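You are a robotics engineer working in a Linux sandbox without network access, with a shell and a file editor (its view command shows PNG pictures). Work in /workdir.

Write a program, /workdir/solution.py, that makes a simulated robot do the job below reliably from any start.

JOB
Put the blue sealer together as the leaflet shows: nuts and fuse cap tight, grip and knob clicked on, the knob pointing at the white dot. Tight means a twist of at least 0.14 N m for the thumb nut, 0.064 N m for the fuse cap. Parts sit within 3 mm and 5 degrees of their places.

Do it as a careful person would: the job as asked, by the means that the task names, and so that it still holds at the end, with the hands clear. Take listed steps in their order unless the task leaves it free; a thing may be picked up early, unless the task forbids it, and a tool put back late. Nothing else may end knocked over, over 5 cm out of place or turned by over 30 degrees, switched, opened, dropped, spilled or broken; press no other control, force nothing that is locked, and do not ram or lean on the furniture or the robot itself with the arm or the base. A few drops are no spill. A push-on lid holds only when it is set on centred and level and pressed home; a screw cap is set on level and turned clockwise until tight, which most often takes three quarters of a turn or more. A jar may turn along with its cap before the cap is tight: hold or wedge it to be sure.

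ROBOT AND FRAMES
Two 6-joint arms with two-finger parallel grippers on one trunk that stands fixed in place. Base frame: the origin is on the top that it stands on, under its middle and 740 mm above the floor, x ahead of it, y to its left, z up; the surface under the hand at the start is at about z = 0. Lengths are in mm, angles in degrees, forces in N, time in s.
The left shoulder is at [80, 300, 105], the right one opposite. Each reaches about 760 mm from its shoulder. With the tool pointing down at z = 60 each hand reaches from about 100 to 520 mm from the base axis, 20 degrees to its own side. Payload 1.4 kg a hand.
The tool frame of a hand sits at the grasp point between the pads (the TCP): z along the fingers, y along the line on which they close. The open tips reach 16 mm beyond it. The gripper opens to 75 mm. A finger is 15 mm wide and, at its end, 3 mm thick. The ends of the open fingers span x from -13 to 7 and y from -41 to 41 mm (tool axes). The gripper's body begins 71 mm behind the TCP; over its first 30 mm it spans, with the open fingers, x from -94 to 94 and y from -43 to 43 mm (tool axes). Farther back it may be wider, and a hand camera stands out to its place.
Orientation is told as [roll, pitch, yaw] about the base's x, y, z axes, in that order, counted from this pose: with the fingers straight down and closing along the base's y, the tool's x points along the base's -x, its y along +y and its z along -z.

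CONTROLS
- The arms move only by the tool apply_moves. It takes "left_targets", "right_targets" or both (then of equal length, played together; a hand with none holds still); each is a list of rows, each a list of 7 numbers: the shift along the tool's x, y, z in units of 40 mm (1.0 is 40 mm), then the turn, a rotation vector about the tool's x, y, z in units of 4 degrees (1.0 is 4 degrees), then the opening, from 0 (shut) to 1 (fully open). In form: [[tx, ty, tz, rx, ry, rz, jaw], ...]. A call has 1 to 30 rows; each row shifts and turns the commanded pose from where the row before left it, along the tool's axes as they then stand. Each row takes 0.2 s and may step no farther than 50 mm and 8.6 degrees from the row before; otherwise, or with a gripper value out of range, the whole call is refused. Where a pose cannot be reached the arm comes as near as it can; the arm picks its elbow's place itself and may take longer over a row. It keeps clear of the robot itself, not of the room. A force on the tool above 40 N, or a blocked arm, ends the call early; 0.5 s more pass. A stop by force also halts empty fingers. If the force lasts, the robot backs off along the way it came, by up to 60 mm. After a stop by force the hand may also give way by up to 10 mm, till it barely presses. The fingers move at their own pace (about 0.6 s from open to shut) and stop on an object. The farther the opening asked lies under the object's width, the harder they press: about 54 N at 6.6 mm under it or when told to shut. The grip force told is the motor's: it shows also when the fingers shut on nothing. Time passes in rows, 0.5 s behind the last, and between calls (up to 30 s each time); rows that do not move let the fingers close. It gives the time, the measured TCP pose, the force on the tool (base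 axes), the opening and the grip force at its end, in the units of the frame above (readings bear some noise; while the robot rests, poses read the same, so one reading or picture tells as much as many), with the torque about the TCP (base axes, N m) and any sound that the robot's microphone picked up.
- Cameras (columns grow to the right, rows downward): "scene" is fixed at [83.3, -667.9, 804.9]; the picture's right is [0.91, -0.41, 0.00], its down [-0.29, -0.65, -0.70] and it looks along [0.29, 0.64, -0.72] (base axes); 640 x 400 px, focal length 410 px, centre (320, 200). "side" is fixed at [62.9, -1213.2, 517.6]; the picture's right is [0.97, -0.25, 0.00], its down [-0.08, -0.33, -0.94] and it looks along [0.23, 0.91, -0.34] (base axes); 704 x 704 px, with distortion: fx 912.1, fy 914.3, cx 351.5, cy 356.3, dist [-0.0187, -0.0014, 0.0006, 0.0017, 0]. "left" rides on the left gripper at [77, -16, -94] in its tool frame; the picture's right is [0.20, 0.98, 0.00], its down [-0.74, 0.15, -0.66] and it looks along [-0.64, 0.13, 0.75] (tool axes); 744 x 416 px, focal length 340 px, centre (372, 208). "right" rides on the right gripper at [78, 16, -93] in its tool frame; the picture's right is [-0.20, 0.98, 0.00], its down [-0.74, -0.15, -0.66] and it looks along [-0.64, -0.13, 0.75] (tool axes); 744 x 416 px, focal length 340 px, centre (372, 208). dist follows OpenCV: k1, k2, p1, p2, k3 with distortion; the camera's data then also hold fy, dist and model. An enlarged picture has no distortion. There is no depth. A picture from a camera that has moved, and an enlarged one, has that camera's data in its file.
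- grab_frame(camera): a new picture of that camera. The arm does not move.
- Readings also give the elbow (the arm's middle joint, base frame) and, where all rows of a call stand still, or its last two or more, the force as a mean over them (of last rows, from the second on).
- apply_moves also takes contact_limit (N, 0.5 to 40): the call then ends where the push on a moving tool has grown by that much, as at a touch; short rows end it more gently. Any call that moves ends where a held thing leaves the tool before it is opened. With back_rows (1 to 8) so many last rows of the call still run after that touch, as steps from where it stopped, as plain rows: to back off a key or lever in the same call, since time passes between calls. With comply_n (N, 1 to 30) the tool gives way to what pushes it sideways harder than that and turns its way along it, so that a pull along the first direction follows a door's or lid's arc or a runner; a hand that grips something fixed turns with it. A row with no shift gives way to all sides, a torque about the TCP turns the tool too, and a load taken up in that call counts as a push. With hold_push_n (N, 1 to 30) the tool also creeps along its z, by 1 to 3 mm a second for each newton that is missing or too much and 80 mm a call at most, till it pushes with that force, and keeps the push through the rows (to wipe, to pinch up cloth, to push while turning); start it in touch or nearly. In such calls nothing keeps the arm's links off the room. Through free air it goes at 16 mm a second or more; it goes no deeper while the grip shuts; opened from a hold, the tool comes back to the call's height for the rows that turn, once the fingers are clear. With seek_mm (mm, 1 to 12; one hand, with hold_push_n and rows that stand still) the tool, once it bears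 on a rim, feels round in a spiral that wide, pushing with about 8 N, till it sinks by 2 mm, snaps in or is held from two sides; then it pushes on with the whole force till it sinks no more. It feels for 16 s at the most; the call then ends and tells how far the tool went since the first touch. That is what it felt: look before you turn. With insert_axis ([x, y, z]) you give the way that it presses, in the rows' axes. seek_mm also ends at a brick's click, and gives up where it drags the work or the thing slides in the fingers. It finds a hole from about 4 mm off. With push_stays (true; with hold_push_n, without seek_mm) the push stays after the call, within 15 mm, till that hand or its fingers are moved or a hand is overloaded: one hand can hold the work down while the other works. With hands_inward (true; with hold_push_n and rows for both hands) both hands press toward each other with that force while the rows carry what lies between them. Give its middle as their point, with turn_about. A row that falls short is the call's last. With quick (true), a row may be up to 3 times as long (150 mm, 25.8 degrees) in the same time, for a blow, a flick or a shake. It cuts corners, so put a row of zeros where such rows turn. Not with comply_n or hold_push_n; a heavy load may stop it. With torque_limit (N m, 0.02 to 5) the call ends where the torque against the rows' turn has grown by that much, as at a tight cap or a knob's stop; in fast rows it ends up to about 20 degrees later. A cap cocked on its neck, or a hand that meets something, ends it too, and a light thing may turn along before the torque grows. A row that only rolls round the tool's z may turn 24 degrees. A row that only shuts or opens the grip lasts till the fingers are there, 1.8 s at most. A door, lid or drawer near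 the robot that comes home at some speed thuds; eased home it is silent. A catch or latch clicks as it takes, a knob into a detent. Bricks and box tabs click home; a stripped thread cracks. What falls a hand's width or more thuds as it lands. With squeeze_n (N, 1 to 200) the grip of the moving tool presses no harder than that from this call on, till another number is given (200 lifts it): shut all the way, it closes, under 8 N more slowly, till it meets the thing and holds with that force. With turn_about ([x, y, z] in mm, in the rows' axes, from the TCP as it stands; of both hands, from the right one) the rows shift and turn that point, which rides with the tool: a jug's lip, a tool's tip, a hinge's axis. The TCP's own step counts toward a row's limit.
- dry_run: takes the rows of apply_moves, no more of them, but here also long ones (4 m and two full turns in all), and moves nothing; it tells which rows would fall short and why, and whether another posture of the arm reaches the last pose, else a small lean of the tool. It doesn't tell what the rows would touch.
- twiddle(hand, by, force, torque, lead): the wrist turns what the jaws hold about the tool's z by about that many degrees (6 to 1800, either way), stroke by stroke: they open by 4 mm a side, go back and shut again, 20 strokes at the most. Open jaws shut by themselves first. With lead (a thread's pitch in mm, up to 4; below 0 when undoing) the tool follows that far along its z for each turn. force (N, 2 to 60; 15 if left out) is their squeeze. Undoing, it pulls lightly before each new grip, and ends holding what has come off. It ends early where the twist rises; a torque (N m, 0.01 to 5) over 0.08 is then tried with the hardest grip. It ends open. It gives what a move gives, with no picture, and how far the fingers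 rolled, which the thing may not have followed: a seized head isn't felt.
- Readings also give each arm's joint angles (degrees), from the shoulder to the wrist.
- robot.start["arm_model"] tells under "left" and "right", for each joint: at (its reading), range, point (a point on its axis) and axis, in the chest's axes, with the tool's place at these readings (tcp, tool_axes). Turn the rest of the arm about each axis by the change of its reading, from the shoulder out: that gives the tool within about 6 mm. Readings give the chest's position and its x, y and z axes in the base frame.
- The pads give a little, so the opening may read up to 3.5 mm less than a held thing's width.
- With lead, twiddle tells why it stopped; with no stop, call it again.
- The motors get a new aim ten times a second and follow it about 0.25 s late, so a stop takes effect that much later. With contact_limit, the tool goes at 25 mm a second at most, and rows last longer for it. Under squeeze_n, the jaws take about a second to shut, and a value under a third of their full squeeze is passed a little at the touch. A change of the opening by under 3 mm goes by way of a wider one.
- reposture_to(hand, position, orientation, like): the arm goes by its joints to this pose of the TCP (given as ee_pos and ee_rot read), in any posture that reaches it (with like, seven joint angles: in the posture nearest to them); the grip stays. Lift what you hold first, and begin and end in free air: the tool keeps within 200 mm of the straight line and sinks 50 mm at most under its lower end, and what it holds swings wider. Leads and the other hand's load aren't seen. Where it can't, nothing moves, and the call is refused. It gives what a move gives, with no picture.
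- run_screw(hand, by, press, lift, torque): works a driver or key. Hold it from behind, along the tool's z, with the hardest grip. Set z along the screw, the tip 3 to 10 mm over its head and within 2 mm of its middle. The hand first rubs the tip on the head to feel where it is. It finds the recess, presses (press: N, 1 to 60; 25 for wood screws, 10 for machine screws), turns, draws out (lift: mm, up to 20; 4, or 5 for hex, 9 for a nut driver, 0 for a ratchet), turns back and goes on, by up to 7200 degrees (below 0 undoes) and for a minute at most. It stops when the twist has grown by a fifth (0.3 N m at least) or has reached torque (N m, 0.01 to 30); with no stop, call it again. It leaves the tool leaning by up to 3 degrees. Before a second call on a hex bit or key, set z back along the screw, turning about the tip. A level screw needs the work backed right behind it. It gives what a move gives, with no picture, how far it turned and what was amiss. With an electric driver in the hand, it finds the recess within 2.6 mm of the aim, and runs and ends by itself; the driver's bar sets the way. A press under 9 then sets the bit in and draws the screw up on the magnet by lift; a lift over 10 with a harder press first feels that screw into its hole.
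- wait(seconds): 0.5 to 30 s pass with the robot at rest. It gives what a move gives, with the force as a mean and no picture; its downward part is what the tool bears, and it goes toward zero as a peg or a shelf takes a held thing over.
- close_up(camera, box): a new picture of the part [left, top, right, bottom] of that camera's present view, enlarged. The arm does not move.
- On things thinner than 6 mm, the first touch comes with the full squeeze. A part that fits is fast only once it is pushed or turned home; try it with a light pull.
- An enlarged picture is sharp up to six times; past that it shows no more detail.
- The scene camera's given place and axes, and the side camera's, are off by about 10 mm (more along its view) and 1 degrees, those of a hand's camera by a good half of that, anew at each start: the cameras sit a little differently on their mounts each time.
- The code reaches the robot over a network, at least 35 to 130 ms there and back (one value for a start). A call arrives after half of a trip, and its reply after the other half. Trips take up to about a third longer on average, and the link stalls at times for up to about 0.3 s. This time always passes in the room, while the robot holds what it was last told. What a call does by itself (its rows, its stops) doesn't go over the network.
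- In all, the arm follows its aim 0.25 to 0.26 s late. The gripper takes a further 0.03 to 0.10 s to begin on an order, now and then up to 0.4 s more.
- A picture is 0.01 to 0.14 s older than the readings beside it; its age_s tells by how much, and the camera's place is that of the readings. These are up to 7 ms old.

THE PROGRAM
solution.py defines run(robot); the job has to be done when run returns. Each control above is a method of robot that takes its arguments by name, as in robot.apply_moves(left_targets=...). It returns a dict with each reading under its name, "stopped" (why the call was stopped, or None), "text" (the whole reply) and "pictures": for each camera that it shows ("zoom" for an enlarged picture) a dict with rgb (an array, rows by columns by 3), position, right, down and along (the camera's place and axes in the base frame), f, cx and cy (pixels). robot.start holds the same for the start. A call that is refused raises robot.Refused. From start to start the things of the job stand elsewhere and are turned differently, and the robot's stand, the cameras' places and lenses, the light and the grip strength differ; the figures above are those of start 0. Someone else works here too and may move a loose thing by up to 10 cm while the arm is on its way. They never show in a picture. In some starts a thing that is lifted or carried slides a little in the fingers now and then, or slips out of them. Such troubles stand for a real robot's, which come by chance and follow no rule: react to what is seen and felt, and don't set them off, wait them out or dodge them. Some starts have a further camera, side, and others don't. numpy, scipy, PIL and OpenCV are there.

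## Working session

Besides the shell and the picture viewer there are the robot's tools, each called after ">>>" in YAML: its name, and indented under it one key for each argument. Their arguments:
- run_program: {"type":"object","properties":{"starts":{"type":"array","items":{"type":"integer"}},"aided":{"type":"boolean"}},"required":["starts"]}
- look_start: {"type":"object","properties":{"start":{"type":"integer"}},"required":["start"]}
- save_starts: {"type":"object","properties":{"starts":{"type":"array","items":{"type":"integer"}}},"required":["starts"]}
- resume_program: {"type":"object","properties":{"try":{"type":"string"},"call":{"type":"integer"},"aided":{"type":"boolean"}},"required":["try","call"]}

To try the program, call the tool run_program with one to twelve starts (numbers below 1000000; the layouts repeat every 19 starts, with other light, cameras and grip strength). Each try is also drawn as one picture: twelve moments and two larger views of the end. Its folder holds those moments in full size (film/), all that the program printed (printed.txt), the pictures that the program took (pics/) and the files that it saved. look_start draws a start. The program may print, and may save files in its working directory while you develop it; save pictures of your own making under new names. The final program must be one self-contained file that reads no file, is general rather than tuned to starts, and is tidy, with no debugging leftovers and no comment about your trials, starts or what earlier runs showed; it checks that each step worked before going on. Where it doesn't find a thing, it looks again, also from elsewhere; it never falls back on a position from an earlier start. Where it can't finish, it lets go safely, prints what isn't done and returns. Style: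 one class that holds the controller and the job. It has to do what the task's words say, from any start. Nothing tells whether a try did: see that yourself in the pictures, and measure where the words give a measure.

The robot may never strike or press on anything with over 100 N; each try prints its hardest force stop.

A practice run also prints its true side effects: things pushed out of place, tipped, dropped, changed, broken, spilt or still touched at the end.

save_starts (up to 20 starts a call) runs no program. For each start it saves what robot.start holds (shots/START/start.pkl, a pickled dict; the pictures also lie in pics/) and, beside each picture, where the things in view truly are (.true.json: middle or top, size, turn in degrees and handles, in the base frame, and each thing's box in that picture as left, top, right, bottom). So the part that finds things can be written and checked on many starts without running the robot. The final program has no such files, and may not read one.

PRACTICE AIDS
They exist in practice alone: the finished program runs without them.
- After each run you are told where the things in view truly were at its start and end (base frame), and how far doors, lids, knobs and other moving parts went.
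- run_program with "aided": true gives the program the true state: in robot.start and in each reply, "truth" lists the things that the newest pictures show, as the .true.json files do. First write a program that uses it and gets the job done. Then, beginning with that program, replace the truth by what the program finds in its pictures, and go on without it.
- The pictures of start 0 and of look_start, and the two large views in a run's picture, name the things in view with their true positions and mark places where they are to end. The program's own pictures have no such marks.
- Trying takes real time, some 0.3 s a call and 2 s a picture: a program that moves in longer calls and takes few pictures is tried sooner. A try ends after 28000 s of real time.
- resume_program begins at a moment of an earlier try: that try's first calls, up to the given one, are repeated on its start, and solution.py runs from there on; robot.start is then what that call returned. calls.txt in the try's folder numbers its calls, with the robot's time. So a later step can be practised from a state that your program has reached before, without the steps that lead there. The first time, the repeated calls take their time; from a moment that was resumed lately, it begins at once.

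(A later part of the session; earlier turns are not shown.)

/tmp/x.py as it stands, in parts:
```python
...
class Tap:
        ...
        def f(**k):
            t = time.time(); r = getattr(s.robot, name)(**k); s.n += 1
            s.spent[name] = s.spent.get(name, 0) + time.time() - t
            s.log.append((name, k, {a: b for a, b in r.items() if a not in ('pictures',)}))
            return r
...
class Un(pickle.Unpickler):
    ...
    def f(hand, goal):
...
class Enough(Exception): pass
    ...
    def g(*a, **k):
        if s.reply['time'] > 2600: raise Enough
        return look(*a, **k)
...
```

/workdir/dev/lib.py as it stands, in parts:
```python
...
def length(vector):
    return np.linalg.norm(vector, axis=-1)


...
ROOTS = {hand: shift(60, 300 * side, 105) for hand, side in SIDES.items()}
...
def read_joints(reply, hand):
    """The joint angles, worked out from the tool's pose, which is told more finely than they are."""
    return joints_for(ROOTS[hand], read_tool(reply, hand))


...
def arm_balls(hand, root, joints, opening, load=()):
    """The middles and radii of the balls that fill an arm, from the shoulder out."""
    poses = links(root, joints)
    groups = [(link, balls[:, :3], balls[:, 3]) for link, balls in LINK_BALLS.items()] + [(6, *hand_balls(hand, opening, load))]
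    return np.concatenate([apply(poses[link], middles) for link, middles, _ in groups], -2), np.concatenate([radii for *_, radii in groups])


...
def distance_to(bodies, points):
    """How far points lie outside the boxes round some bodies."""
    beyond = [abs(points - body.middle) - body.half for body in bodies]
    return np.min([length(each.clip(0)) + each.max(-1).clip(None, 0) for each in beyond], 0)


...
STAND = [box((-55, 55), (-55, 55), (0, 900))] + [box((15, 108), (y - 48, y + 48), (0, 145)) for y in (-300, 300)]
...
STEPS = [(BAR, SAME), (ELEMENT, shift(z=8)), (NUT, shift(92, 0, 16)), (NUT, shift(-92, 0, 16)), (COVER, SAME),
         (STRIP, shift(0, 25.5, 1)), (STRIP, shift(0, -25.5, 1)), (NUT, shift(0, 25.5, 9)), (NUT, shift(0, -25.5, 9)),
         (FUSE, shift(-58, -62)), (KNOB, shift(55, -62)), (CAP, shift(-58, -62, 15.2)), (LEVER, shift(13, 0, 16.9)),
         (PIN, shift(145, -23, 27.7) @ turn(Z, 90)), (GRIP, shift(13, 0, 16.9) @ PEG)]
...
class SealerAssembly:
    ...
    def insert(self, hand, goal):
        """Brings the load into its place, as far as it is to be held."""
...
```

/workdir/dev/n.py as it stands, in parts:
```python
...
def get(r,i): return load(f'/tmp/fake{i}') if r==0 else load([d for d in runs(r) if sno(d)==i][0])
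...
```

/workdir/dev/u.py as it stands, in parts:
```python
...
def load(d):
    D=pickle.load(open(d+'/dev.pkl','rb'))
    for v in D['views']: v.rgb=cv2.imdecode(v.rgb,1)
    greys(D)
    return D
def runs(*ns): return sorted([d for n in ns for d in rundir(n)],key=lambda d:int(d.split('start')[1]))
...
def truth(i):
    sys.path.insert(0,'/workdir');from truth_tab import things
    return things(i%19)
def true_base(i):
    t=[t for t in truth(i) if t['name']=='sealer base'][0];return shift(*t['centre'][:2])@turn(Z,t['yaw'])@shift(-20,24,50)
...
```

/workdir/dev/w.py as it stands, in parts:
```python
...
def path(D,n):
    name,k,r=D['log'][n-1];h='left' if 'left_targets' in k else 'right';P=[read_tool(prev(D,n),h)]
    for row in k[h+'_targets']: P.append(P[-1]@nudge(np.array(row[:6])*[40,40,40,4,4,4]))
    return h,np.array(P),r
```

View /workdir/pics/s.png

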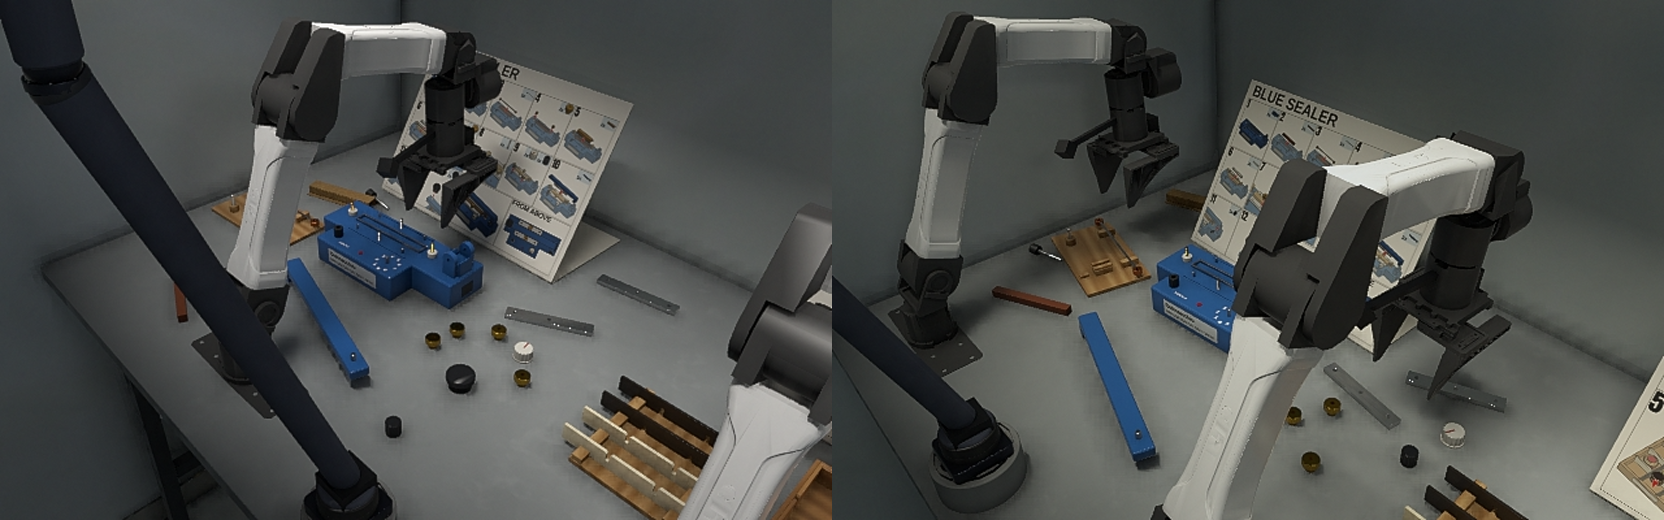

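```bash
cd /workdir/dev; export OMP_NUM_THREADS=1; cat > /tmp/a.py <<'E'
import sys; sys.path.insert(0,'/workdir/dev')
from n import *
D=get(22,30)
for i in (1434,1435,1436,1437,1438,1439,1459,1505,1508,1512):
    name,k,r=D['log'][i-1]
    if 'left_ee_pos' not in r: continue
    q=read_joints(r,'left');m,rad=arm_balls('left',ROOTS['left'],q[None],r['left_grip_width']);m=m[0]
    d=[(distance_to([b],m[6:])-rad[6:]) for b in STAND]
    own=np.array([(length(m[15:]-m[j])-rad[15:]-rad[j]).min() for j in range(10)])
    print(i,r['left_ee_pos'],q.round(),[(round(x.min()),x.argmin()+6) for x in d],own.round(),r['left_wrist_force'])
names={k.name for k,_ in STEPS}
mx=[]
for i in range(19):
    b=true_base(i);T=truth(i)
    ds=[(round(length(np.array(t['centre'][:2])-b[:2,3])),round(t['centre'][1]-b[1,3]),t['name'].split()[-1],t['centre'][:2]) for t in T if t['name'] in names]
    far=[(t['name'].split()[-1],round(min(length(np.array(t['centre'][:2])-(60,s)) for s in(300,-300)))) for t in T if t['name'] in names]
    print(i,max(ds),min(ds,key=lambda x:x[1])[1:3],[f for f in far if f[1]>500 or f[1]<170])
# misses after go
ms=[]
for d in runs(22)[:4]:
    D=pickle.load(open(d+'/dev.pkl','rb'))
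    ms+=[abs(n[5]).max() for n in D['notes'] if n[2]=='arrive' and n[3]==0]
print(np.percentile(ms,[50,90,99,100]))
E
python /tmp/a.py | cut -c1-260; cat ed.py; cat fake.py | head -70
```

```text
1435 [57.0, 142.2, 67.2] [-70. -18.  44. -24.  -8.  55.] [(37, np.int64(84)), (284, np.int64(14)), (61, np.int64(55))] [ 62.  82. 112. 142. 166. 196. 206. 166. 127.  89.] [0.2, -0.6, 0.2]
1436 [53.3, 145.1, 45.1] [-72. -17.  49. -29.  -7.  55.] [(38, np.int64(85)), (279, np.int64(14)), (59, np.int64(55))] [ 61.  87. 121. 142. 170. 202. 211. 171. 132.  93.] [0.0, -1.0, 1.2]
1437 [51.5, 145.1, 46.2] [-72. -17.  49. -29.  -7.  56.] [(38, np.int64(85)), (279, np.int64(14)), (59, np.int64(55))] [ 61.  87. 120. 142. 170. 202. 211. 171. 132.  93.] [-0.1, -0.4, 0.4]
1438 [50.4, 144.9, 48.3] [-72. -18.  49. -28.  -7.  56.] [(38, np.int64(85)), (280, np.int64(14)), (59, np.int64(55))] [ 60.  86. 120. 142. 169. 201. 210. 170. 131.  93.] [0.6, -1.1, 2.7]
1439 [49.8, 144.2, 44.0] [-72. -17.  50. -30.  -7.  56.] [(37, np.int64(85)), (278, np.int64(14)), (60, np.int64(55))] [ 62.  88. 120. 142. 170. 203. 211. 172. 132.  94.] [0.9, -0.6, 0.8]
1459 [52.6, 148.6, 75.6] [-72. -20.  44. -21.  -6.  57.] [(40, np.int64(13)), (290, np.int64(14)), (56, np.int64(55))] [ 56.  76. 105. 139. 163. 193. 203. 163. 124.  86.] [0.1, -0.5, 0.5]
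1505 [57.5, 154.6, 49.7] [-76. -13.  45. -26.  -5.  32.] [(24, np.int64(13)), (258, np.int64(14)), (44, np.int64(22))] [ 54.  63.  86. 117. 152. 191. 208. 169. 130.  91.] [-0.9, 0.4, 0.9]
1508 [52.9, 155.0, 25.9] [-78. -11.  49. -33.  -5.  33.] [(16, np.int64(13)), (254, np.int64(14)), (42, np.int64(22))] [ 54.  71.  98. 132. 170. 206. 214. 174. 135.  96.] [-0.4, -0.5, 0.5]
1512 [52.7, 153.5, 26.8] [-78. -11.  49. -33.  -5.  34.] [(15, np.int64(13)), (253, np.int64(14)), (43, np.int64(22))] [ 55.  71.  98. 132. 170. 206. 214. 174. 135.  96.] [0.8, 0.2, 0.7]
0 (440, -422, 'cap', [232.0, -365.0]) (-422, 'cap') [('bar', 148), ('strip', 522)]
1 (412, -330, 'grip', [172.0, -175.0]) (-330, 'grip') [('strip', 554), ('arm', 168), ('pin', 128), ('grip', 168)]
2 (383, -376, 'knob', [325.0, -317.0]) (-376, 'knob') []
3 (411, -235, 'grip', [98.0, 102.0]) (-355, 'knob') [('bar', 165), ('strip', 576), ('pin', 585), ('nut', 121)]
4 (409, -363, 'grip', [214.0, -302.0]) (-399, 'strip') [('strip', 541), ('grip', 154)]
5 (429, 212, 'bar', [60.0, 463.0]) (-380, 'knob') [('bar', 163), ('cover', 556), ('strip', 530), ('pin', 98)]
6 (418, -360, 'strip', [218.0, -341.0]) (-360, 'strip') [('bar', 110), ('strip', 163), ('strip', 534), ('grip', 148)]
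7 (390, -389, 'knob', [457.0, -342.0]) (-389, 'knob') [('bar', 148), ('cover', 540), ('grip', 168)]
8 (393, -373, 'cap', [304.0, -119.0]) (-386, 'knob') [('cover', 531), ('strip', 542)]
9 (399, -337, 'strip', [593.0, 27.0]) (-340, 'nut') [('strip', 599), ('arm', 129)]
10 (384, -243, 'grip', [112.0, -2.0]) (-313, 'knob') [('cover', 584), ('arm', 155)]
11 (425, -393, 'cap', [268.0, -43.0]) (-393, 'cap') [('cover', 574), ('strip', 593), ('arm', 140), ('grip', 141)]
12 (421, 203, 'bar', [55.0, 449.0]) (-385, 'strip') [('bar', 149), ('arm', 97)]
13 (424, -309, 'cap', [95.0, -155.0]) (-375, 'strip') [('cap', 149)]
14 (393, -389, 'knob', [425.0, -293.0]) (-389, 'knob') [('bar', 150), ('cap', 154), ('grip', 148)]
15 (400, 379, 'pin', [304.0, 614.0]) (-351, 'cap') [('cover', 533), ('strip', 574)]
16 (385, 317, 'pin', [219.0, 651.0]) (-329, 'knob') [('arm', 106)]
17 (393, -344, 'grip', [212.0, -182.0]) (-389, 'knob') [('bar', 129), ('arm', 153)]
18 (396, -284, 'grip', [145.0, -224.0]) (-374, 'knob') [('pin', 141), ('grip', 114)]
[ 1.   2.4  9.8 12.7]
def edit(name,*pairs):
    p='/workdir/src/'+name;s=open(p).read()
    for a,b in pairs:
        assert s.count(a)==1,(name,a[:70],s.count(a))
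        s=s.replace(a,b)
    open(p,'w').write(s)
def between(name,a,b):
    s=open('/workdir/src/'+name).read();i=s.index(a);return s[i:s.index(b,i+1)] if b else s[i:]
"""kinematic stand-in for smoke tests: python fake.py START  (runs /workdir/solution.py)"""
import sys,pickle,runpy,os,numpy as np,cv2
from scipy.spatial import ConvexHull
sys.path.insert(0,'/workdir/dev')
from lib import *
from p1 import ideal
from u import start
COL={'tan':(190,150,100),'grey':(150,150,150),'blue':(30,80,160),'unblue':(90,90,90),'brass':(170,120,30),'red':(170,50,30),'black':(18,18,18),'white':(235,235,230),'any':(190,190,195),None:(30,30,30)}
def faces(b):
    if not hasattr(b,'F'):
        c=b.middle+(b.corners-b.middle)*(b.half/np.maximum(b.half-b.soft,1e-3));H=ConvexHull(c);b.F=(c,H.equations)
    return b.F
DROPS=os.environ.get('DROPS','').split(',')
class Fake:
    class Refused(Exception): pass
    def __init__(s,i):
        s.w=ideal(i);s.start=dict(start(i));s.q={h:read_joints(s.start,h) for h in SIDES};s.aim={h:read_tool(s.start,h) for h in SIDES}
        s.jaw=dict.fromkeys(SIDES,75.);s.held=dict.fromkeys(SIDES);s.t=0;s.rng=np.random.default_rng(i);s.mount=dict(s.w.mount)
    def tool(s,h): return tool_at(ROOTS[h],s.q[h])
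    def reply(s,**k):
        r=dict(time=s.t,stopped=None,text='',pictures={})
        for h in SIDES:
            T=s.tool(h);r[h+'_ee_pos']=place_of(T).tolist();r[h+'_ee_rot']=Rotation.from_matrix((T@DOWN)[:3,:3]).as_euler('xyz',degrees=True).tolist()
            r[h+'_grip_width']=s.jaw[h];r[h+'_grasp_force']=0;r[h+'_wrist_force']=[0,0,0];r[h+'_torque']=[0,0,0]
        return {**r,**k}
    def settle(s,p,tumble=False):
        for k,g in STEPS:
            if k is p.kind and not tumble:
                G=s.w.base@g@k.turns;d=step_between(G,p.pose);j=np.argmin(length(d[:,3:]))
                if length(np.cross(place_of(inverse(s.w.base)@p.pose)-place_of(g),k.way))<4 and length(d[j,:3])<30:
                    p.pose=G[j]
                    if k is FUSE or k.twist: p.pose=s.w.base@shift(z=k.drop)@inverse(s.w.base)@p.pose
                    return
        R=p.kind.rests;r=R[s.rng.integers(len(R))] if tumble else max(R,key=lambda r:r[2,:3]@p.pose[2,:3])
        M=p.pose@inverse(r);p.pose=shift(*p.pose[:2,3])@turn(Z,yaw_of(M))@r
        if tumble: p.pose=shift(*s.rng.normal(size=2)*20)@p.pose;print('FAKE drop',p.kind.name,r[2,:3].round(1),place_of(p.pose).round())
    def apply_moves(s,left_targets=None,right_targets=None,**k):
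        for h,rows in (('left',left_targets),('right',right_targets)):
            for r in rows or []:
                st=np.array(r[:6])*[40,40,40,4,4,4]
                if len(rows)>30 or length(st[:3])>50*(1+2*('quick' in k)) or length(st[3:])>8.6*(1+2*('quick' in k)) or not 0<=r[6]<=1: raise s.Refused('row')
                s.aim[h]=s.aim[h]@nudge(st);low=apply(s.aim[h],grid((-4.7,3.8),(-s.jaw[h]/2-1,s.jaw[h]/2+1),[TIP]))[:,2].min()
                c=joints_for(ROOTS[h],shift(z=max(0,-low))@s.aim[h]);s.t+=.2
                if np.isfinite(c).all(): s.q[h]=np.clip(s.q[h],c-FRICTION,c+FRICTION) if low>0 else c
                T=s.tool(h);j=r[6]*75
                if s.held[h]: s.held[h][0].pose=T@s.held[h][1]
                if s.held[h] and j>s.held[h][2]:
                    if not (s.held[OTHER[h]] and s.held[OTHER[h]][0] is s.held[h][0]): s.settle(s.held[h][0])
                    s.held[h]=None
                if s.held[h] and T[2,3]>70 and s.held[h][0].kind.name in DROPS and s.w.gaps(place_of(T)[None]*[1,1,0],0,s.w.parts,False)[0]>50:
                    DROPS.remove(s.held[h][0].kind.name);s.settle(s.held[h][0],True);s.held[h]=None
                if not s.held[h]:
                    s.jaw[h]=j
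                    for p in s.w.parts:
                        L=inverse(p.pose)@T;l=apply(L,[[0,0,14]])[0];G=p.kind.turns[:,None]@p.kind.squared
                        if not ((l>p.kind.low-4).all() and (l<p.kind.high+4).all()) or j>5: continue
                        d=np.linalg.norm((G-L)[...,:3,:]*[20,20,20,1],axis=(2,3));a,b=np.unravel_index(d.argmin(),d.shape);w=p.kind.widths[b]
                        if w<=s.prev(h):
                            I=between_pads(inverse(T)@p.pose,G[a,b]);s.held[h]=(p,I,w);s.jaw[h]=w-1;p.pose=T@I
                setattr(s,'p'+h,s.jaw[h])
        s.t+=.5;r=s.reply();h='left' if left_targets else 'right'
        if 'torque_limit' in k:
            s.nt=getattr(s,'nt',0)+1
            if s.nt%2==0: r['stopped']='the torque grew';s.aim[h]=s.tool(h)
        if s.held[h]:
            p=s.held[h][0];r[h+'_torque']=[0,0,.4]
            if any(kk is p.kind and length(place_of(s.w.base@g)-place_of(p.pose))<2 for kk,g in STEPS): r['heard']='snap'
        return r
    def prev(s,h): return getattr(s,'p'+h,75)
    def wait(s,seconds): return s.reply()
```

```bash
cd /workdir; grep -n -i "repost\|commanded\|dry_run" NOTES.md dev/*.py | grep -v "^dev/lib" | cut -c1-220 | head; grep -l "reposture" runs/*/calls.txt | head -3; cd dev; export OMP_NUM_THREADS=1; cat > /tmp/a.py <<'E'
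import sys; sys.path.insert(0,'/workdir/dev')
from n import *
D=get(22,27)
seen=0
for i,(name,k,r) in enumerate(D['log'],1):
    if r.get('stopped') and 'torque' in r['stopped'] and not seen: print(i,r['text'][:1500]);seen=1
# first-arrival miss in degrees, against whether there was a stop since the start
for st in (19,22,24,27):
    D=get(22,st);out=[]
    for n in D['notes']:
        if n[2]=='done': out.append('|')
        if n[2]=='arrive' and n[3]==0: out.append(f"{abs(n[5]).max():.0f}")
    print(st,''.join(out))
E
python /tmp/a.py | cut -c1-400
```

```text
NOTES.md:7:Arm error = const joint offsets (up to 4 deg) + mount shift (3-5mm) -> residual 1-1.5mm/0.15deg; j1 backlash ~1.6mm at TCP; friction deadband ~3.5mm per axis, stick-slip 1.2mm. Commanded pose persists between 
runs/009_start0/calls.txt
runs/009_start3/calls.txt
262 time: 460.6
left_ee_pos: [422.4, 158.2, 93.6]
left_ee_rot: [2.2, -10.3, 73.5]
left_wrist_force: [0.0, 0.9, -0.3]
left_torque: [-0.01, 0.0, -0.01]
left_grip_width: 21.2
left_grasp_force: 8.5
left_joint angles: [19.3, 28.5, 0.0, 74.8, 79.4, 100.1, 93.3]
left_elbow: [199.3, 251.7, 337.0]
right_ee_pos: [203.5, -296.2, 258.2]
right_ee_rot: [3.6, -41.6, -3.4]
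right_wrist_force: [0.6, -1.0, 0.7]
right_torque: [-0.01, 0.04, -0.02]
right_grip_width: 75.0
right_grasp_force: 0.0
right_joint angles: [-1.8, -44.7, 0.0, 104.8, 78.2, 87.5, 1.2]
right_elbow: [-106.8, -295.2, 293.1]
left joints allow a turn about the tool's z of: [220.0, -20.0]
chest position: [0.0, -0.2, 104.8]
chest axes: [[1.0, 0.0, 0.0], [0.0, 1.0, 0.0], [0.0, 0.0, 1.0]]
stopped in row 2 (left hand): the torque grew by the amount asked; the commanded pose is now the measured one
19 0000|010|00111|1122111|3211|1111|55112|2221|1121|11|2232|221111|11111|1111|41111111|
22 0000|111|0001|111122223|2211|321|321|11111|2211|1111|111|11111|211|2211111|1111|
24 100001|000|0001|11111|2211|331|11111|3311|11111|322|221|1110|11|11221132111|2211|
27 0000|10|00000|111111|12111|121|111111111|3411|1111|11|11111|5300|211111111111|1111|111|
```

```bash
cd /workdir; grep -n -B1 -A1 "reposture" runs/009_start0/calls.txt | cut -c1-260 | head -12; grep -c reposture runs/009_start*/calls.txt; grep -n -A3 "reposture" runs/009_start0/solution.py 2>/dev/null | head -20; ls runs/009_start0; cat dev/x9.py dev/x10.py dev/drops.py | cut -c1-240
```

```text
53-53 100.8 s apply_moves
54:54 101.7 s reposture_to
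55-55 102.5 s apply_moves
56:56 103.4 s reposture_to
57-57 103.5 s dry_run
runs/009_start0/calls.txt:2
runs/009_start3/calls.txt:2
781:        s.call('reposture_to', hand=h, position=s.reply[h + '_ee_pos'], orientation=s.reply[h + '_ee_rot'])
782-        print('repost', step_between(M, tool_at(h, read_joints(s.reply, h))), s.reply['time'] - t)
783-    print(s.call('dry_run', left_targets=[[0, 0, 1, 0, 0, 0, 1]])['text'])
calls.txt
dev.pkl
film
film.png
pics
printed.txt
solution.py
import os
def experiment(s):
    cached(s)
    for i in eval(os.environ.get('STEPS','range(15)')):
        kind,goal=STEPS[i];t=time.time()
        ok=s.persist(lambda: s.install(kind,goal),goal,3)
        print(kind.name,ok,round(s.reply['time']),round(time.time()-t),flush=True)
    s.clear_away(goal)
DROPS = {8: {0: 't', 1: 't', 2: 'b', 4: 'b'}, 12: {2: 't', 3: 't', 4: 't', 5: 't', 6: 'b'}, 13: {9: 't', 10: 't', 11: 't', 12: 't'},
         15: {9: 'b', 10: 'b', 11: 'b', 12: 'b'}, 17: {0: 'b', 1: 'b', 2: 't', 13: 't'}, 10: {2: 't', 10: 't', 11: 't', 13: 'b', 14: 't'}}
def experiment(s):
    cached(s)
    if s.number in DROPS:
        plan = dict(DROPS[s.number]); dropping(s, plan); screw = s.screw
        s.screw = lambda part, goal: (_ for _ in ()).throw(StopIteration)
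        install = s.install
        def f(kind, goal):
            try: install(kind, goal)
            except StopIteration:
                part = min((p for p in s.parts if p.kind is kind and p.pose is not None), key=lambda p: length(p.middle() - place_of(s.base @ goal)))
                s.parts.remove(part); s.sealer = s.sealer + placed(kind.bodies, shift(z=kind.drop) @ goal)
        s.install = f
        which = set(plan) | ({4, 12} if 13 in plan or 12 in plan else set())
        steps(s, sorted(which), 3, 230)
    else:
        steps(s, [4, 9, 10, 11, 12, 13, 14] if s.number >= 0 else [4, 5, 6, 7, 12, 13, 14], 3)
def dropping(s, plan):
    """plan: {step index: 't' or 'b'}; the load is let fall on the way once"""
    insert = s.insert; rng = np.random.default_rng(s.number + 100)
    def f(hand, goal):
        where = plan.pop(s.step, None)
        if where:
            part = s.load[hand]; there = s.tool_for(hand, goal, 0)
            for _ in range(300):
                if where == 'b': t = shift(*rng.normal(size=2) * 14, part.kind.entry + rng.uniform(8, 30)) @ there
                else:
                    t = s.tool(hand).copy(); t[:3, 3] += np.r_[(place_of(there) - place_of(t))[:2] * rng.uniform(0, .7) + rng.normal(size=2) * 25, rng.uniform(15, 60)]
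                    if s.gaps(place_of(t)[None] * [1, 1, 0], 0, s.parts, False)[0] < 10: continue
                t = t @ nudge([0, 0, 0, *rng.normal(size=3) * (5 if where == 'b' else 16)]); j = joints_for(s.roots[hand], t)
                if s.leeway(hand, j) > 6 and s.clearance(hand, j, s.opening(hand) + 10, s.load_balls(hand))[0] > 5: break
            s.go(hand, j); w = s.opening(hand); s.grip(hand, w + 12); s.note('dropped', part.kind.name, where, place_of(s.tool(hand))); s.grip(hand, 0)
        return insert(hand, goal)
    s.insert = f
class Enough(Exception): pass
def steps(s, which, tries=4, most=280):
    look = s.look
    def f(*a, **k):
        if s.reply['time'] > s.until: raise Enough
        return look(*a, **k)
    s.look = f
    for s.step in which:
        kind, goal = STEPS[s.step]; t = time.process_time(); s.until = s.reply['time'] + most
        try: ok = s.persist(lambda: s.install(kind, goal), goal, tries)
        except Enough: ok = None
        except Exception: traceback.print_exc(); ok = None
        print('==', kind.name, ok, round(s.reply['time']), round(time.process_time() - t), flush=True)
        s.until = 1e9; s.note('done', kind.name, ok)
        if not ok: s.setbacks = 0; s.persist(lambda: s.recover(goal), goal, 1)
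```

```bash
cd /workdir; sed -n 772,784p runs/009_start0/solution.py | cut -c1-220; grep -h -i "repost" runs/009_start*/printed.txt | cut -c1-200; tail -8 runs/009_start0/printed.txt | cut -c1-400; sed -n 70,120p dev/fake.py | cut -c1-200; cat dev/mkcache.py
```

```text
            if (unseen * mine).sum() < 10: break
            j, q = s.vantage(hand, table, (300, 430), unseen * mine + 1e-6)
            s.go(hand, j); s.look(hand); unseen *= 1 - .8 * q
            print(hand, j, round(unseen.mean(), 2), s.joints(hand) - j)
        s.park(hand)
    h = 'left'
    for i in range(2):
        s.play(h, [s.aim[h] @ shift(20, 10, 10)])
        M = tool_at(h, read_joints(s.reply, h)); t = s.reply['time']
        s.call('reposture_to', hand=h, position=s.reply[h + '_ee_pos'], orientation=s.reply[h + '_ee_rot'])
        print('repost', step_between(M, tool_at(h, read_joints(s.reply, h))), s.reply['time'] - t)
    print(s.call('dry_run', left_targets=[[0, 0, 1, 0, 0, 0, 1]])['text'])
repost [ 0.1  0.2  0.  -0.1  0.1 -0.1] 0.9000000000000057
repost [ 0.2 -0.1 -0.3  0.  -0.1  0. ] 0.9000000000000057
real 120 {'apply_moves': 75, 'grab_frame': 25, 'close_up': 2, 'reposture_to': 1, 'dry_run': 0} calls 57 from 18:50:23
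repost [ 0.1  0.2 -0.1 -0.1 -0.  -0.1] 0.8000000000000114
repost [ 0.6  0.3  0.3 -0.1  0.1 -0.1] 0.7999999999999972
real 131 {'apply_moves': 83, 'grab_frame': 24, 'close_up': 2, 'reposture_to': 2, 'dry_run': 0} calls 58 from 18:50:23
left [  4.7  17.5 -19.8 -10.9 -23.2 105.7] 0.27 [ 0.1 -0.3  0.1 -0.3  0.5 -0.4]
left [  4.2  12.9 -15.4 -30.5 -16.8  30.5] 0.25 [ 0.2  1.  -0.4  0.3 -0.3  0.6]
left [ -7.9  -8.1  20.1 -40.8  34.4 105.5] 0.23 [ 0.5  0.5 -0.2  0.1 -0.6 -0.8]
left [-60.1   6.2  -0.7 -11.2 -22.4  89.2] 0.2 [ 0.  -0.6  0.7 -0.5  0.9  0.6]
repost [ 0.1  0.2  0.  -0.1  0.1 -0.1] 0.9000000000000057
repost [ 0.2 -0.1 -0.3  0.  -0.1  0. ] 0.9000000000000057
every row is in reach
real 120 {'apply_moves': 75, 'grab_frame': 25, 'close_up': 2, 'reposture_to': 1, 'dry_run': 0} calls 57 from 18:50:23
    def wait(s,seconds): return s.reply()
    def grab_frame(s,camera): return s.reply(pictures={camera:s.render(camera,(0,0,744,416))})
    def close_up(s,camera,box): return s.reply(pictures={'zoom':s.render(camera,box)})
    def render(s,h,box):
        p=s.start['pictures'][h];z=744/(box[2]-box[0]);f=p['f']*z;cx,cy=(p['cx']-box[0])*z,(p['cy']-box[1])*z
        cam=s.tool(h)@s.mount[h];im=np.full((416,744,3),110,np.float32);zb=np.full((416,744),1e9,np.float32)
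        things=[(BASE,s.w.base),(hand_bodies(s.jaw[h]),s.tool(h))]+[(b[:1] if b is LEAFLET else b,q) for b,q in s.w.fixtures]+[(q.kind.bodies,q.pose) for q in s.w.parts]+[(WALL,shift(0,s.w.limits[1,1]
        for bodies,pose in things:
            L=inverse(cam)@pose;B=inverse(L)
            for b in bodies:
                c,eq=faces(b);P=apply(L,c)
                if P[:,2].max()<5: continue
                uv=P[:,:2]/P[:,2:].clip(1)*f+[cx-.5,cy-.5];lo=np.floor(uv.min(0)).clip(0,[744,416]).astype(int);hi=np.ceil(uv.max(0)+1).clip(0,[744,416]).astype(int)
                if (hi<=lo).any(): continue
                v,u=np.mgrid[lo[1]:hi[1],lo[0]:hi[0]];R=np.float32(np.stack([(u-cx+.5)/f,(v-cy+.5)/f,u*0+1],-1)@B[:3,:3].T);E=np.unique(eq.round(5),axis=0)
                ent=np.zeros(u.shape,np.float32);lea=ent+1e8;sh=ent+1
                for e in E:
                    sl=R@np.float32(e[:3]);cut=np.float32(-(e[:3]@B[:3,3]+e[3]))/np.where(abs(sl)<1e-9,np.float32(1e-9),sl);m=(sl<0)&(cut>ent)
                    ent=np.where(m,cut,ent);sh=np.where(m,np.float32(.7+.3*(pose[:3,:3]@e[:3])@[.3,.2,.93]),sh);lea=np.where(sl>0,np.minimum(lea,cut),lea)
                Z_=zb[lo[1]:hi[1],lo[0]:hi[0]];m=(ent<lea)&(ent<Z_+.1)&(ent>0);Z_[m]=ent[m]
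                col=COL[b.tint if b.half.min()>.1 or b.tint!='any' else bodies[0].tint] if not(b.tint=='any' and b.half.min()<.1 and b.half.max()<5) else (40,40,40)
                im[lo[1]:hi[1],lo[0]:hi[0]][m]=sh[m][:,None]*col
        return dict(rgb=cv2.GaussianBlur(im,(0,0),.7).astype(np.uint8),f=f,cx=cx,cy=cy)
WALL=[box((0,900),(0,5),(0,300),'black')]
if __name__=='__main__':
    F=Fake(int(sys.argv[1]));os.makedirs('/tmp/fake'+sys.argv[1],exist_ok=True);os.chdir('/tmp/fake'+sys.argv[1]);M=runpy.run_path('/workdir/solution.py');G=M['run'].__globals__
    def cached(s):
        for hand in SIDES: s.park(hand) if s.play(hand,[shift(z=25)@s.aim[hand]]) is None else 0
        s.number=int(sys.argv[1]);s.base,s.limits=F.w.base,F.w.limits;s.fixtures=[(G['LEAFLET'] if b is LEAFLET else G['BOARD'],p) for b,p in F.w.fixtures];s.first_mount=dict(s.mount)
        for p,q in zip(s.parts,F.w.parts): p.pose=q.pose
    if len(sys.argv)<3: G['cached']=cached
    M['run'](F)
from u import *
for d in runs(*map(int,sys.argv[1:])):
    D=load(d)
    if sum(p is not None for n,p in D['parts'])<14: continue
    C={k:D[k] for k in ('offsets','mount','roots','base','limits','parts')};C['fixtures']=[(len(b),p) for b,p in D['fixtures']]
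    C['key']=list(D['start']['left_ee_pos'])+list(D['start']['right_ee_pos']);pickle.dump(C,open(f'cache/{sno(d)}.pkl','wb'));print(sno(d),end=' ')
```

```bash
cd /workdir/dev; export OMP_NUM_THREADS=1; cat > /tmp/a.py <<'E'
import sys; sys.path.insert(0,'/workdir/dev')
from n import *
for d in runs(22)+runs(21)+runs(20):
    D=pickle.load(open(d+'/dev.pkl','rb'))
    for i,(name,k,r) in enumerate(D['log'],1):
        if r.get('stopped') and ('blocked' in r['stopped'] or 'force' in r['stopped']):
            h='left' if 'left_targets' in k else 'right'
            q=read_joints(r,h)+D['offsets'][h];m,rad=arm_balls(h,D['roots'][h],q[None],r[h+'_grip_width']);g=D['limits'][1,1]-m[0,:,1]-rad
            print(d[-11:],i,h[0],q.round(),np.round(r[h+'_ee_pos']),'wall',round(D['limits'][1,1]),g[[5,6,9,12,14]].round(),g[15:].min().round(),r[h+'_wrist_force'],r['stopped'][25:60])
E
python /tmp/a.py | cut -c1-230; f=$(ls /workdir/runs/022_start19/pics/*zoom*.json | head -1); cat $f | tr -d ' \n' | cut -c1-600
```

```text
022_start22 331 r [ 57.  61. -67. -49.  20. -48.] [335. 305. 196.] wall 734 [775. 782. 680. 577. 489.] 398.0 [-2.3, -1.9, -1.8] hand): the arm was blocked; the com
022_start23 1183 l [-36. -31.  34. -20. -31.  34.] [114. 131. 165.] wall 429 [ 18.  23.  94. 165. 215.] 180.0 [-0.7, 0.2, 0.2] nd): the arm was blocked (forearm o
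022_start23 1236 l [-57. -26.  36. -25.  -9.  38.] [105. 135. 117.] wall 429 [  4.  15. 116. 217. 289.] 235.0 [0.2, 0.1, -0.2] nd): the arm was blocked; the comma
022_start23 1267 l [-62. -26.  44. -30.  -8.  23.] [ 96. 154.  78.] wall 429 [  0.  18. 121. 223. 297.] 207.0 [-1.0, 0.1, -0.1] and): the arm was blocked; the comm
022_start25 503 l [-11. -48.  14.  -9.  10.  13.] [166. 302. 254.] wall 431 [ 61.  58.  77.  97. 114.] 80.0 [0.2, 1.2, 0.9] nd): the arm was blocked (forearm o
022_start25 525 l [-28. -34.  26. -33.   1.  21.] [239. 189. 195.] wall 431 [ 34.  34.  91. 149. 195.] 174.0 [0.0, 0.3, -0.2] nd): the arm was blocked; the comma
022_start25 1106 l [-16. -44.  15. -10.   8.  11.] [176. 283. 243.] wall 431 [ 50.  45.  75. 104. 130.] 100.0 [-0.4, 0.0, -0.5] nd): the arm was blocked (forearm o
{"position":[74.7,282.3,277.1],"right":[-0.1547,0.9789,-0.1333],"down":[0.1586,0.1578,0.9747],"along":[0.9752,0.1296,-0.1797],"f":755.6,"cx":402.0,"cy":211.3,"age_s":0.114}
```

```bash
cd /workdir/dev; export OMP_NUM_THREADS=1; grep -n "def make_view" -A16 ../src/b_vision.py; grep -n "def best_views" -A12 ../src/b_vision.py; grep -n "def likeness" -A14 ../src/b_vision.py; cat mk.sh; cat > /tmp/a.py <<'E'
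import sys; sys.path.insert(0,'/workdir/dev')
from n import *
import collections
c=collections.Counter()
for d in runs(22):
    D=pickle.load(open(d+'/dev.pkl','rb'));ends=[n[0] for n in D['notes'] if n[2]=='done']
    for i,(name,k,r) in enumerate(D['log'],1):
        if r.get('heard'): c[(sum(e<i for e in ends),r['heard'])]+=1
print(sorted(c.items()))
E
python /tmp/a.py
```

```text
89:def make_view(picture, camera, blockers=(), grey=(0, 0)):
90-    """A picture with its camera's pose, the things (bodies, pose, margin) that may block the sight and the hue of grey in it."""
91-    rgb = np.asarray(picture["rgb"], np.uint8)
92-    return SimpleNamespace(rgb=rgb, focal=picture["f"], centre=np.array([picture["cx"], picture["cy"]]) - 0.5,
93-                           size=np.array(rgb.shape[1::-1]), camera=camera, blockers=list(blockers), grey=grey)
94-
95-
96-def fineness(view, pose):
97-    """How many pixels a millimetre spans at a pose."""
98-    return view.focal / length(place_of(view.camera) - place_of(pose))
99-
100-
101-def coarsened(view, pose):
102-    """The view, with no more than three pixels to a millimetre at a pose: the models are no finer than that."""
103-    scale = min(1, 3 / fineness(view, pose))
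104-    rgb = cv2.resize(view.rgb, None, fx=scale, fy=scale, interpolation=cv2.INTER_AREA)
105-    return altered(view, rgb=rgb, focal=view.focal * scale, centre=(view.centre + 0.5) * scale - 0.5, size=np.array(rgb.shape[1::-1]))
326:def best_views(views, bodies, pose, count):
327-    """The views that show most of a model, from near and from above."""
328-    points = apply(pose, corners_of(bodies[:3], 3))
329-    points = np.vstack([points, (points + points.mean(0)) / 2])
330-    sights = np.array([place_of(view.camera) - points.mean(0) for view in views])
331-    worth = np.array([in_sight(view, points).mean() ** 3 * view.focal for view in views]) * unit(sights)[:, 2] / length(sights).clip(200)
332-    return [views[i] for i in np.argsort(-worth)[:count] if worth[i] > max(0.1, 0.3 * worth.max())]
333-
334-
335-def likeness(view, bodies, pose):
336-    """How well a picture shows a model at a pose: by its edges, its main colour and how much of it is in sight."""
337-    pixel, edges = fineness(view, pose), outline(view, bodies, pose)
338-    main = next(body for body in bodies if body.tint in HUES)
335:def likeness(view, bodies, pose):
336-    """How well a picture shows a model at a pose: by its edges, its main colour and how much of it is in sight."""
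337-    pixel, edges = fineness(view, pose), outline(view, bodies, pose)
338-    main = next(body for body in bodies if body.tint in HUES)
339-    rim = edges.rim & np.array([body.tint == main.tint for body in bodies])[edges.owner]
340-    coloured = 0.5
341-    if rim.any():
342-        inside, outside = (np.log(sample(view.rgb, (edges.pixels + mm * pixel * edges.normals)[None, rim])[0] + 8) for mm in (-2.5, 6))
343-        coloured = np.interp(np.median(length(hue_of(inside) - view.grey - HUES[main.tint])), [0.25, 0.5], [1, 0.4])
344-        if main.tint == "black":
345-            coloured *= np.interp(np.median((inside - outside) @ TINTS["black"]), [0.12, 0.3], [0.4, 1])
346-    whole = outline(altered(view, blockers=[], centre=view.centre + 1000, size=view.size + 2000), bodies, pose)
347-    shown = min(1, edges.weights.sum() / (0.7 * whole.weights.sum() + 1e-9))
348-    return agreement(view, bodies, pose, max(0.7, 0.45 * pixel)) * coloured * shown
cd /workdir/dev; cat harness.py "$@" > /tmp/x.py; python build.py /tmp/x.py; python -m py_compile /workdir/solution.py
[((10, 'snap'), 10), ((14, 'snap'), 6)]
```

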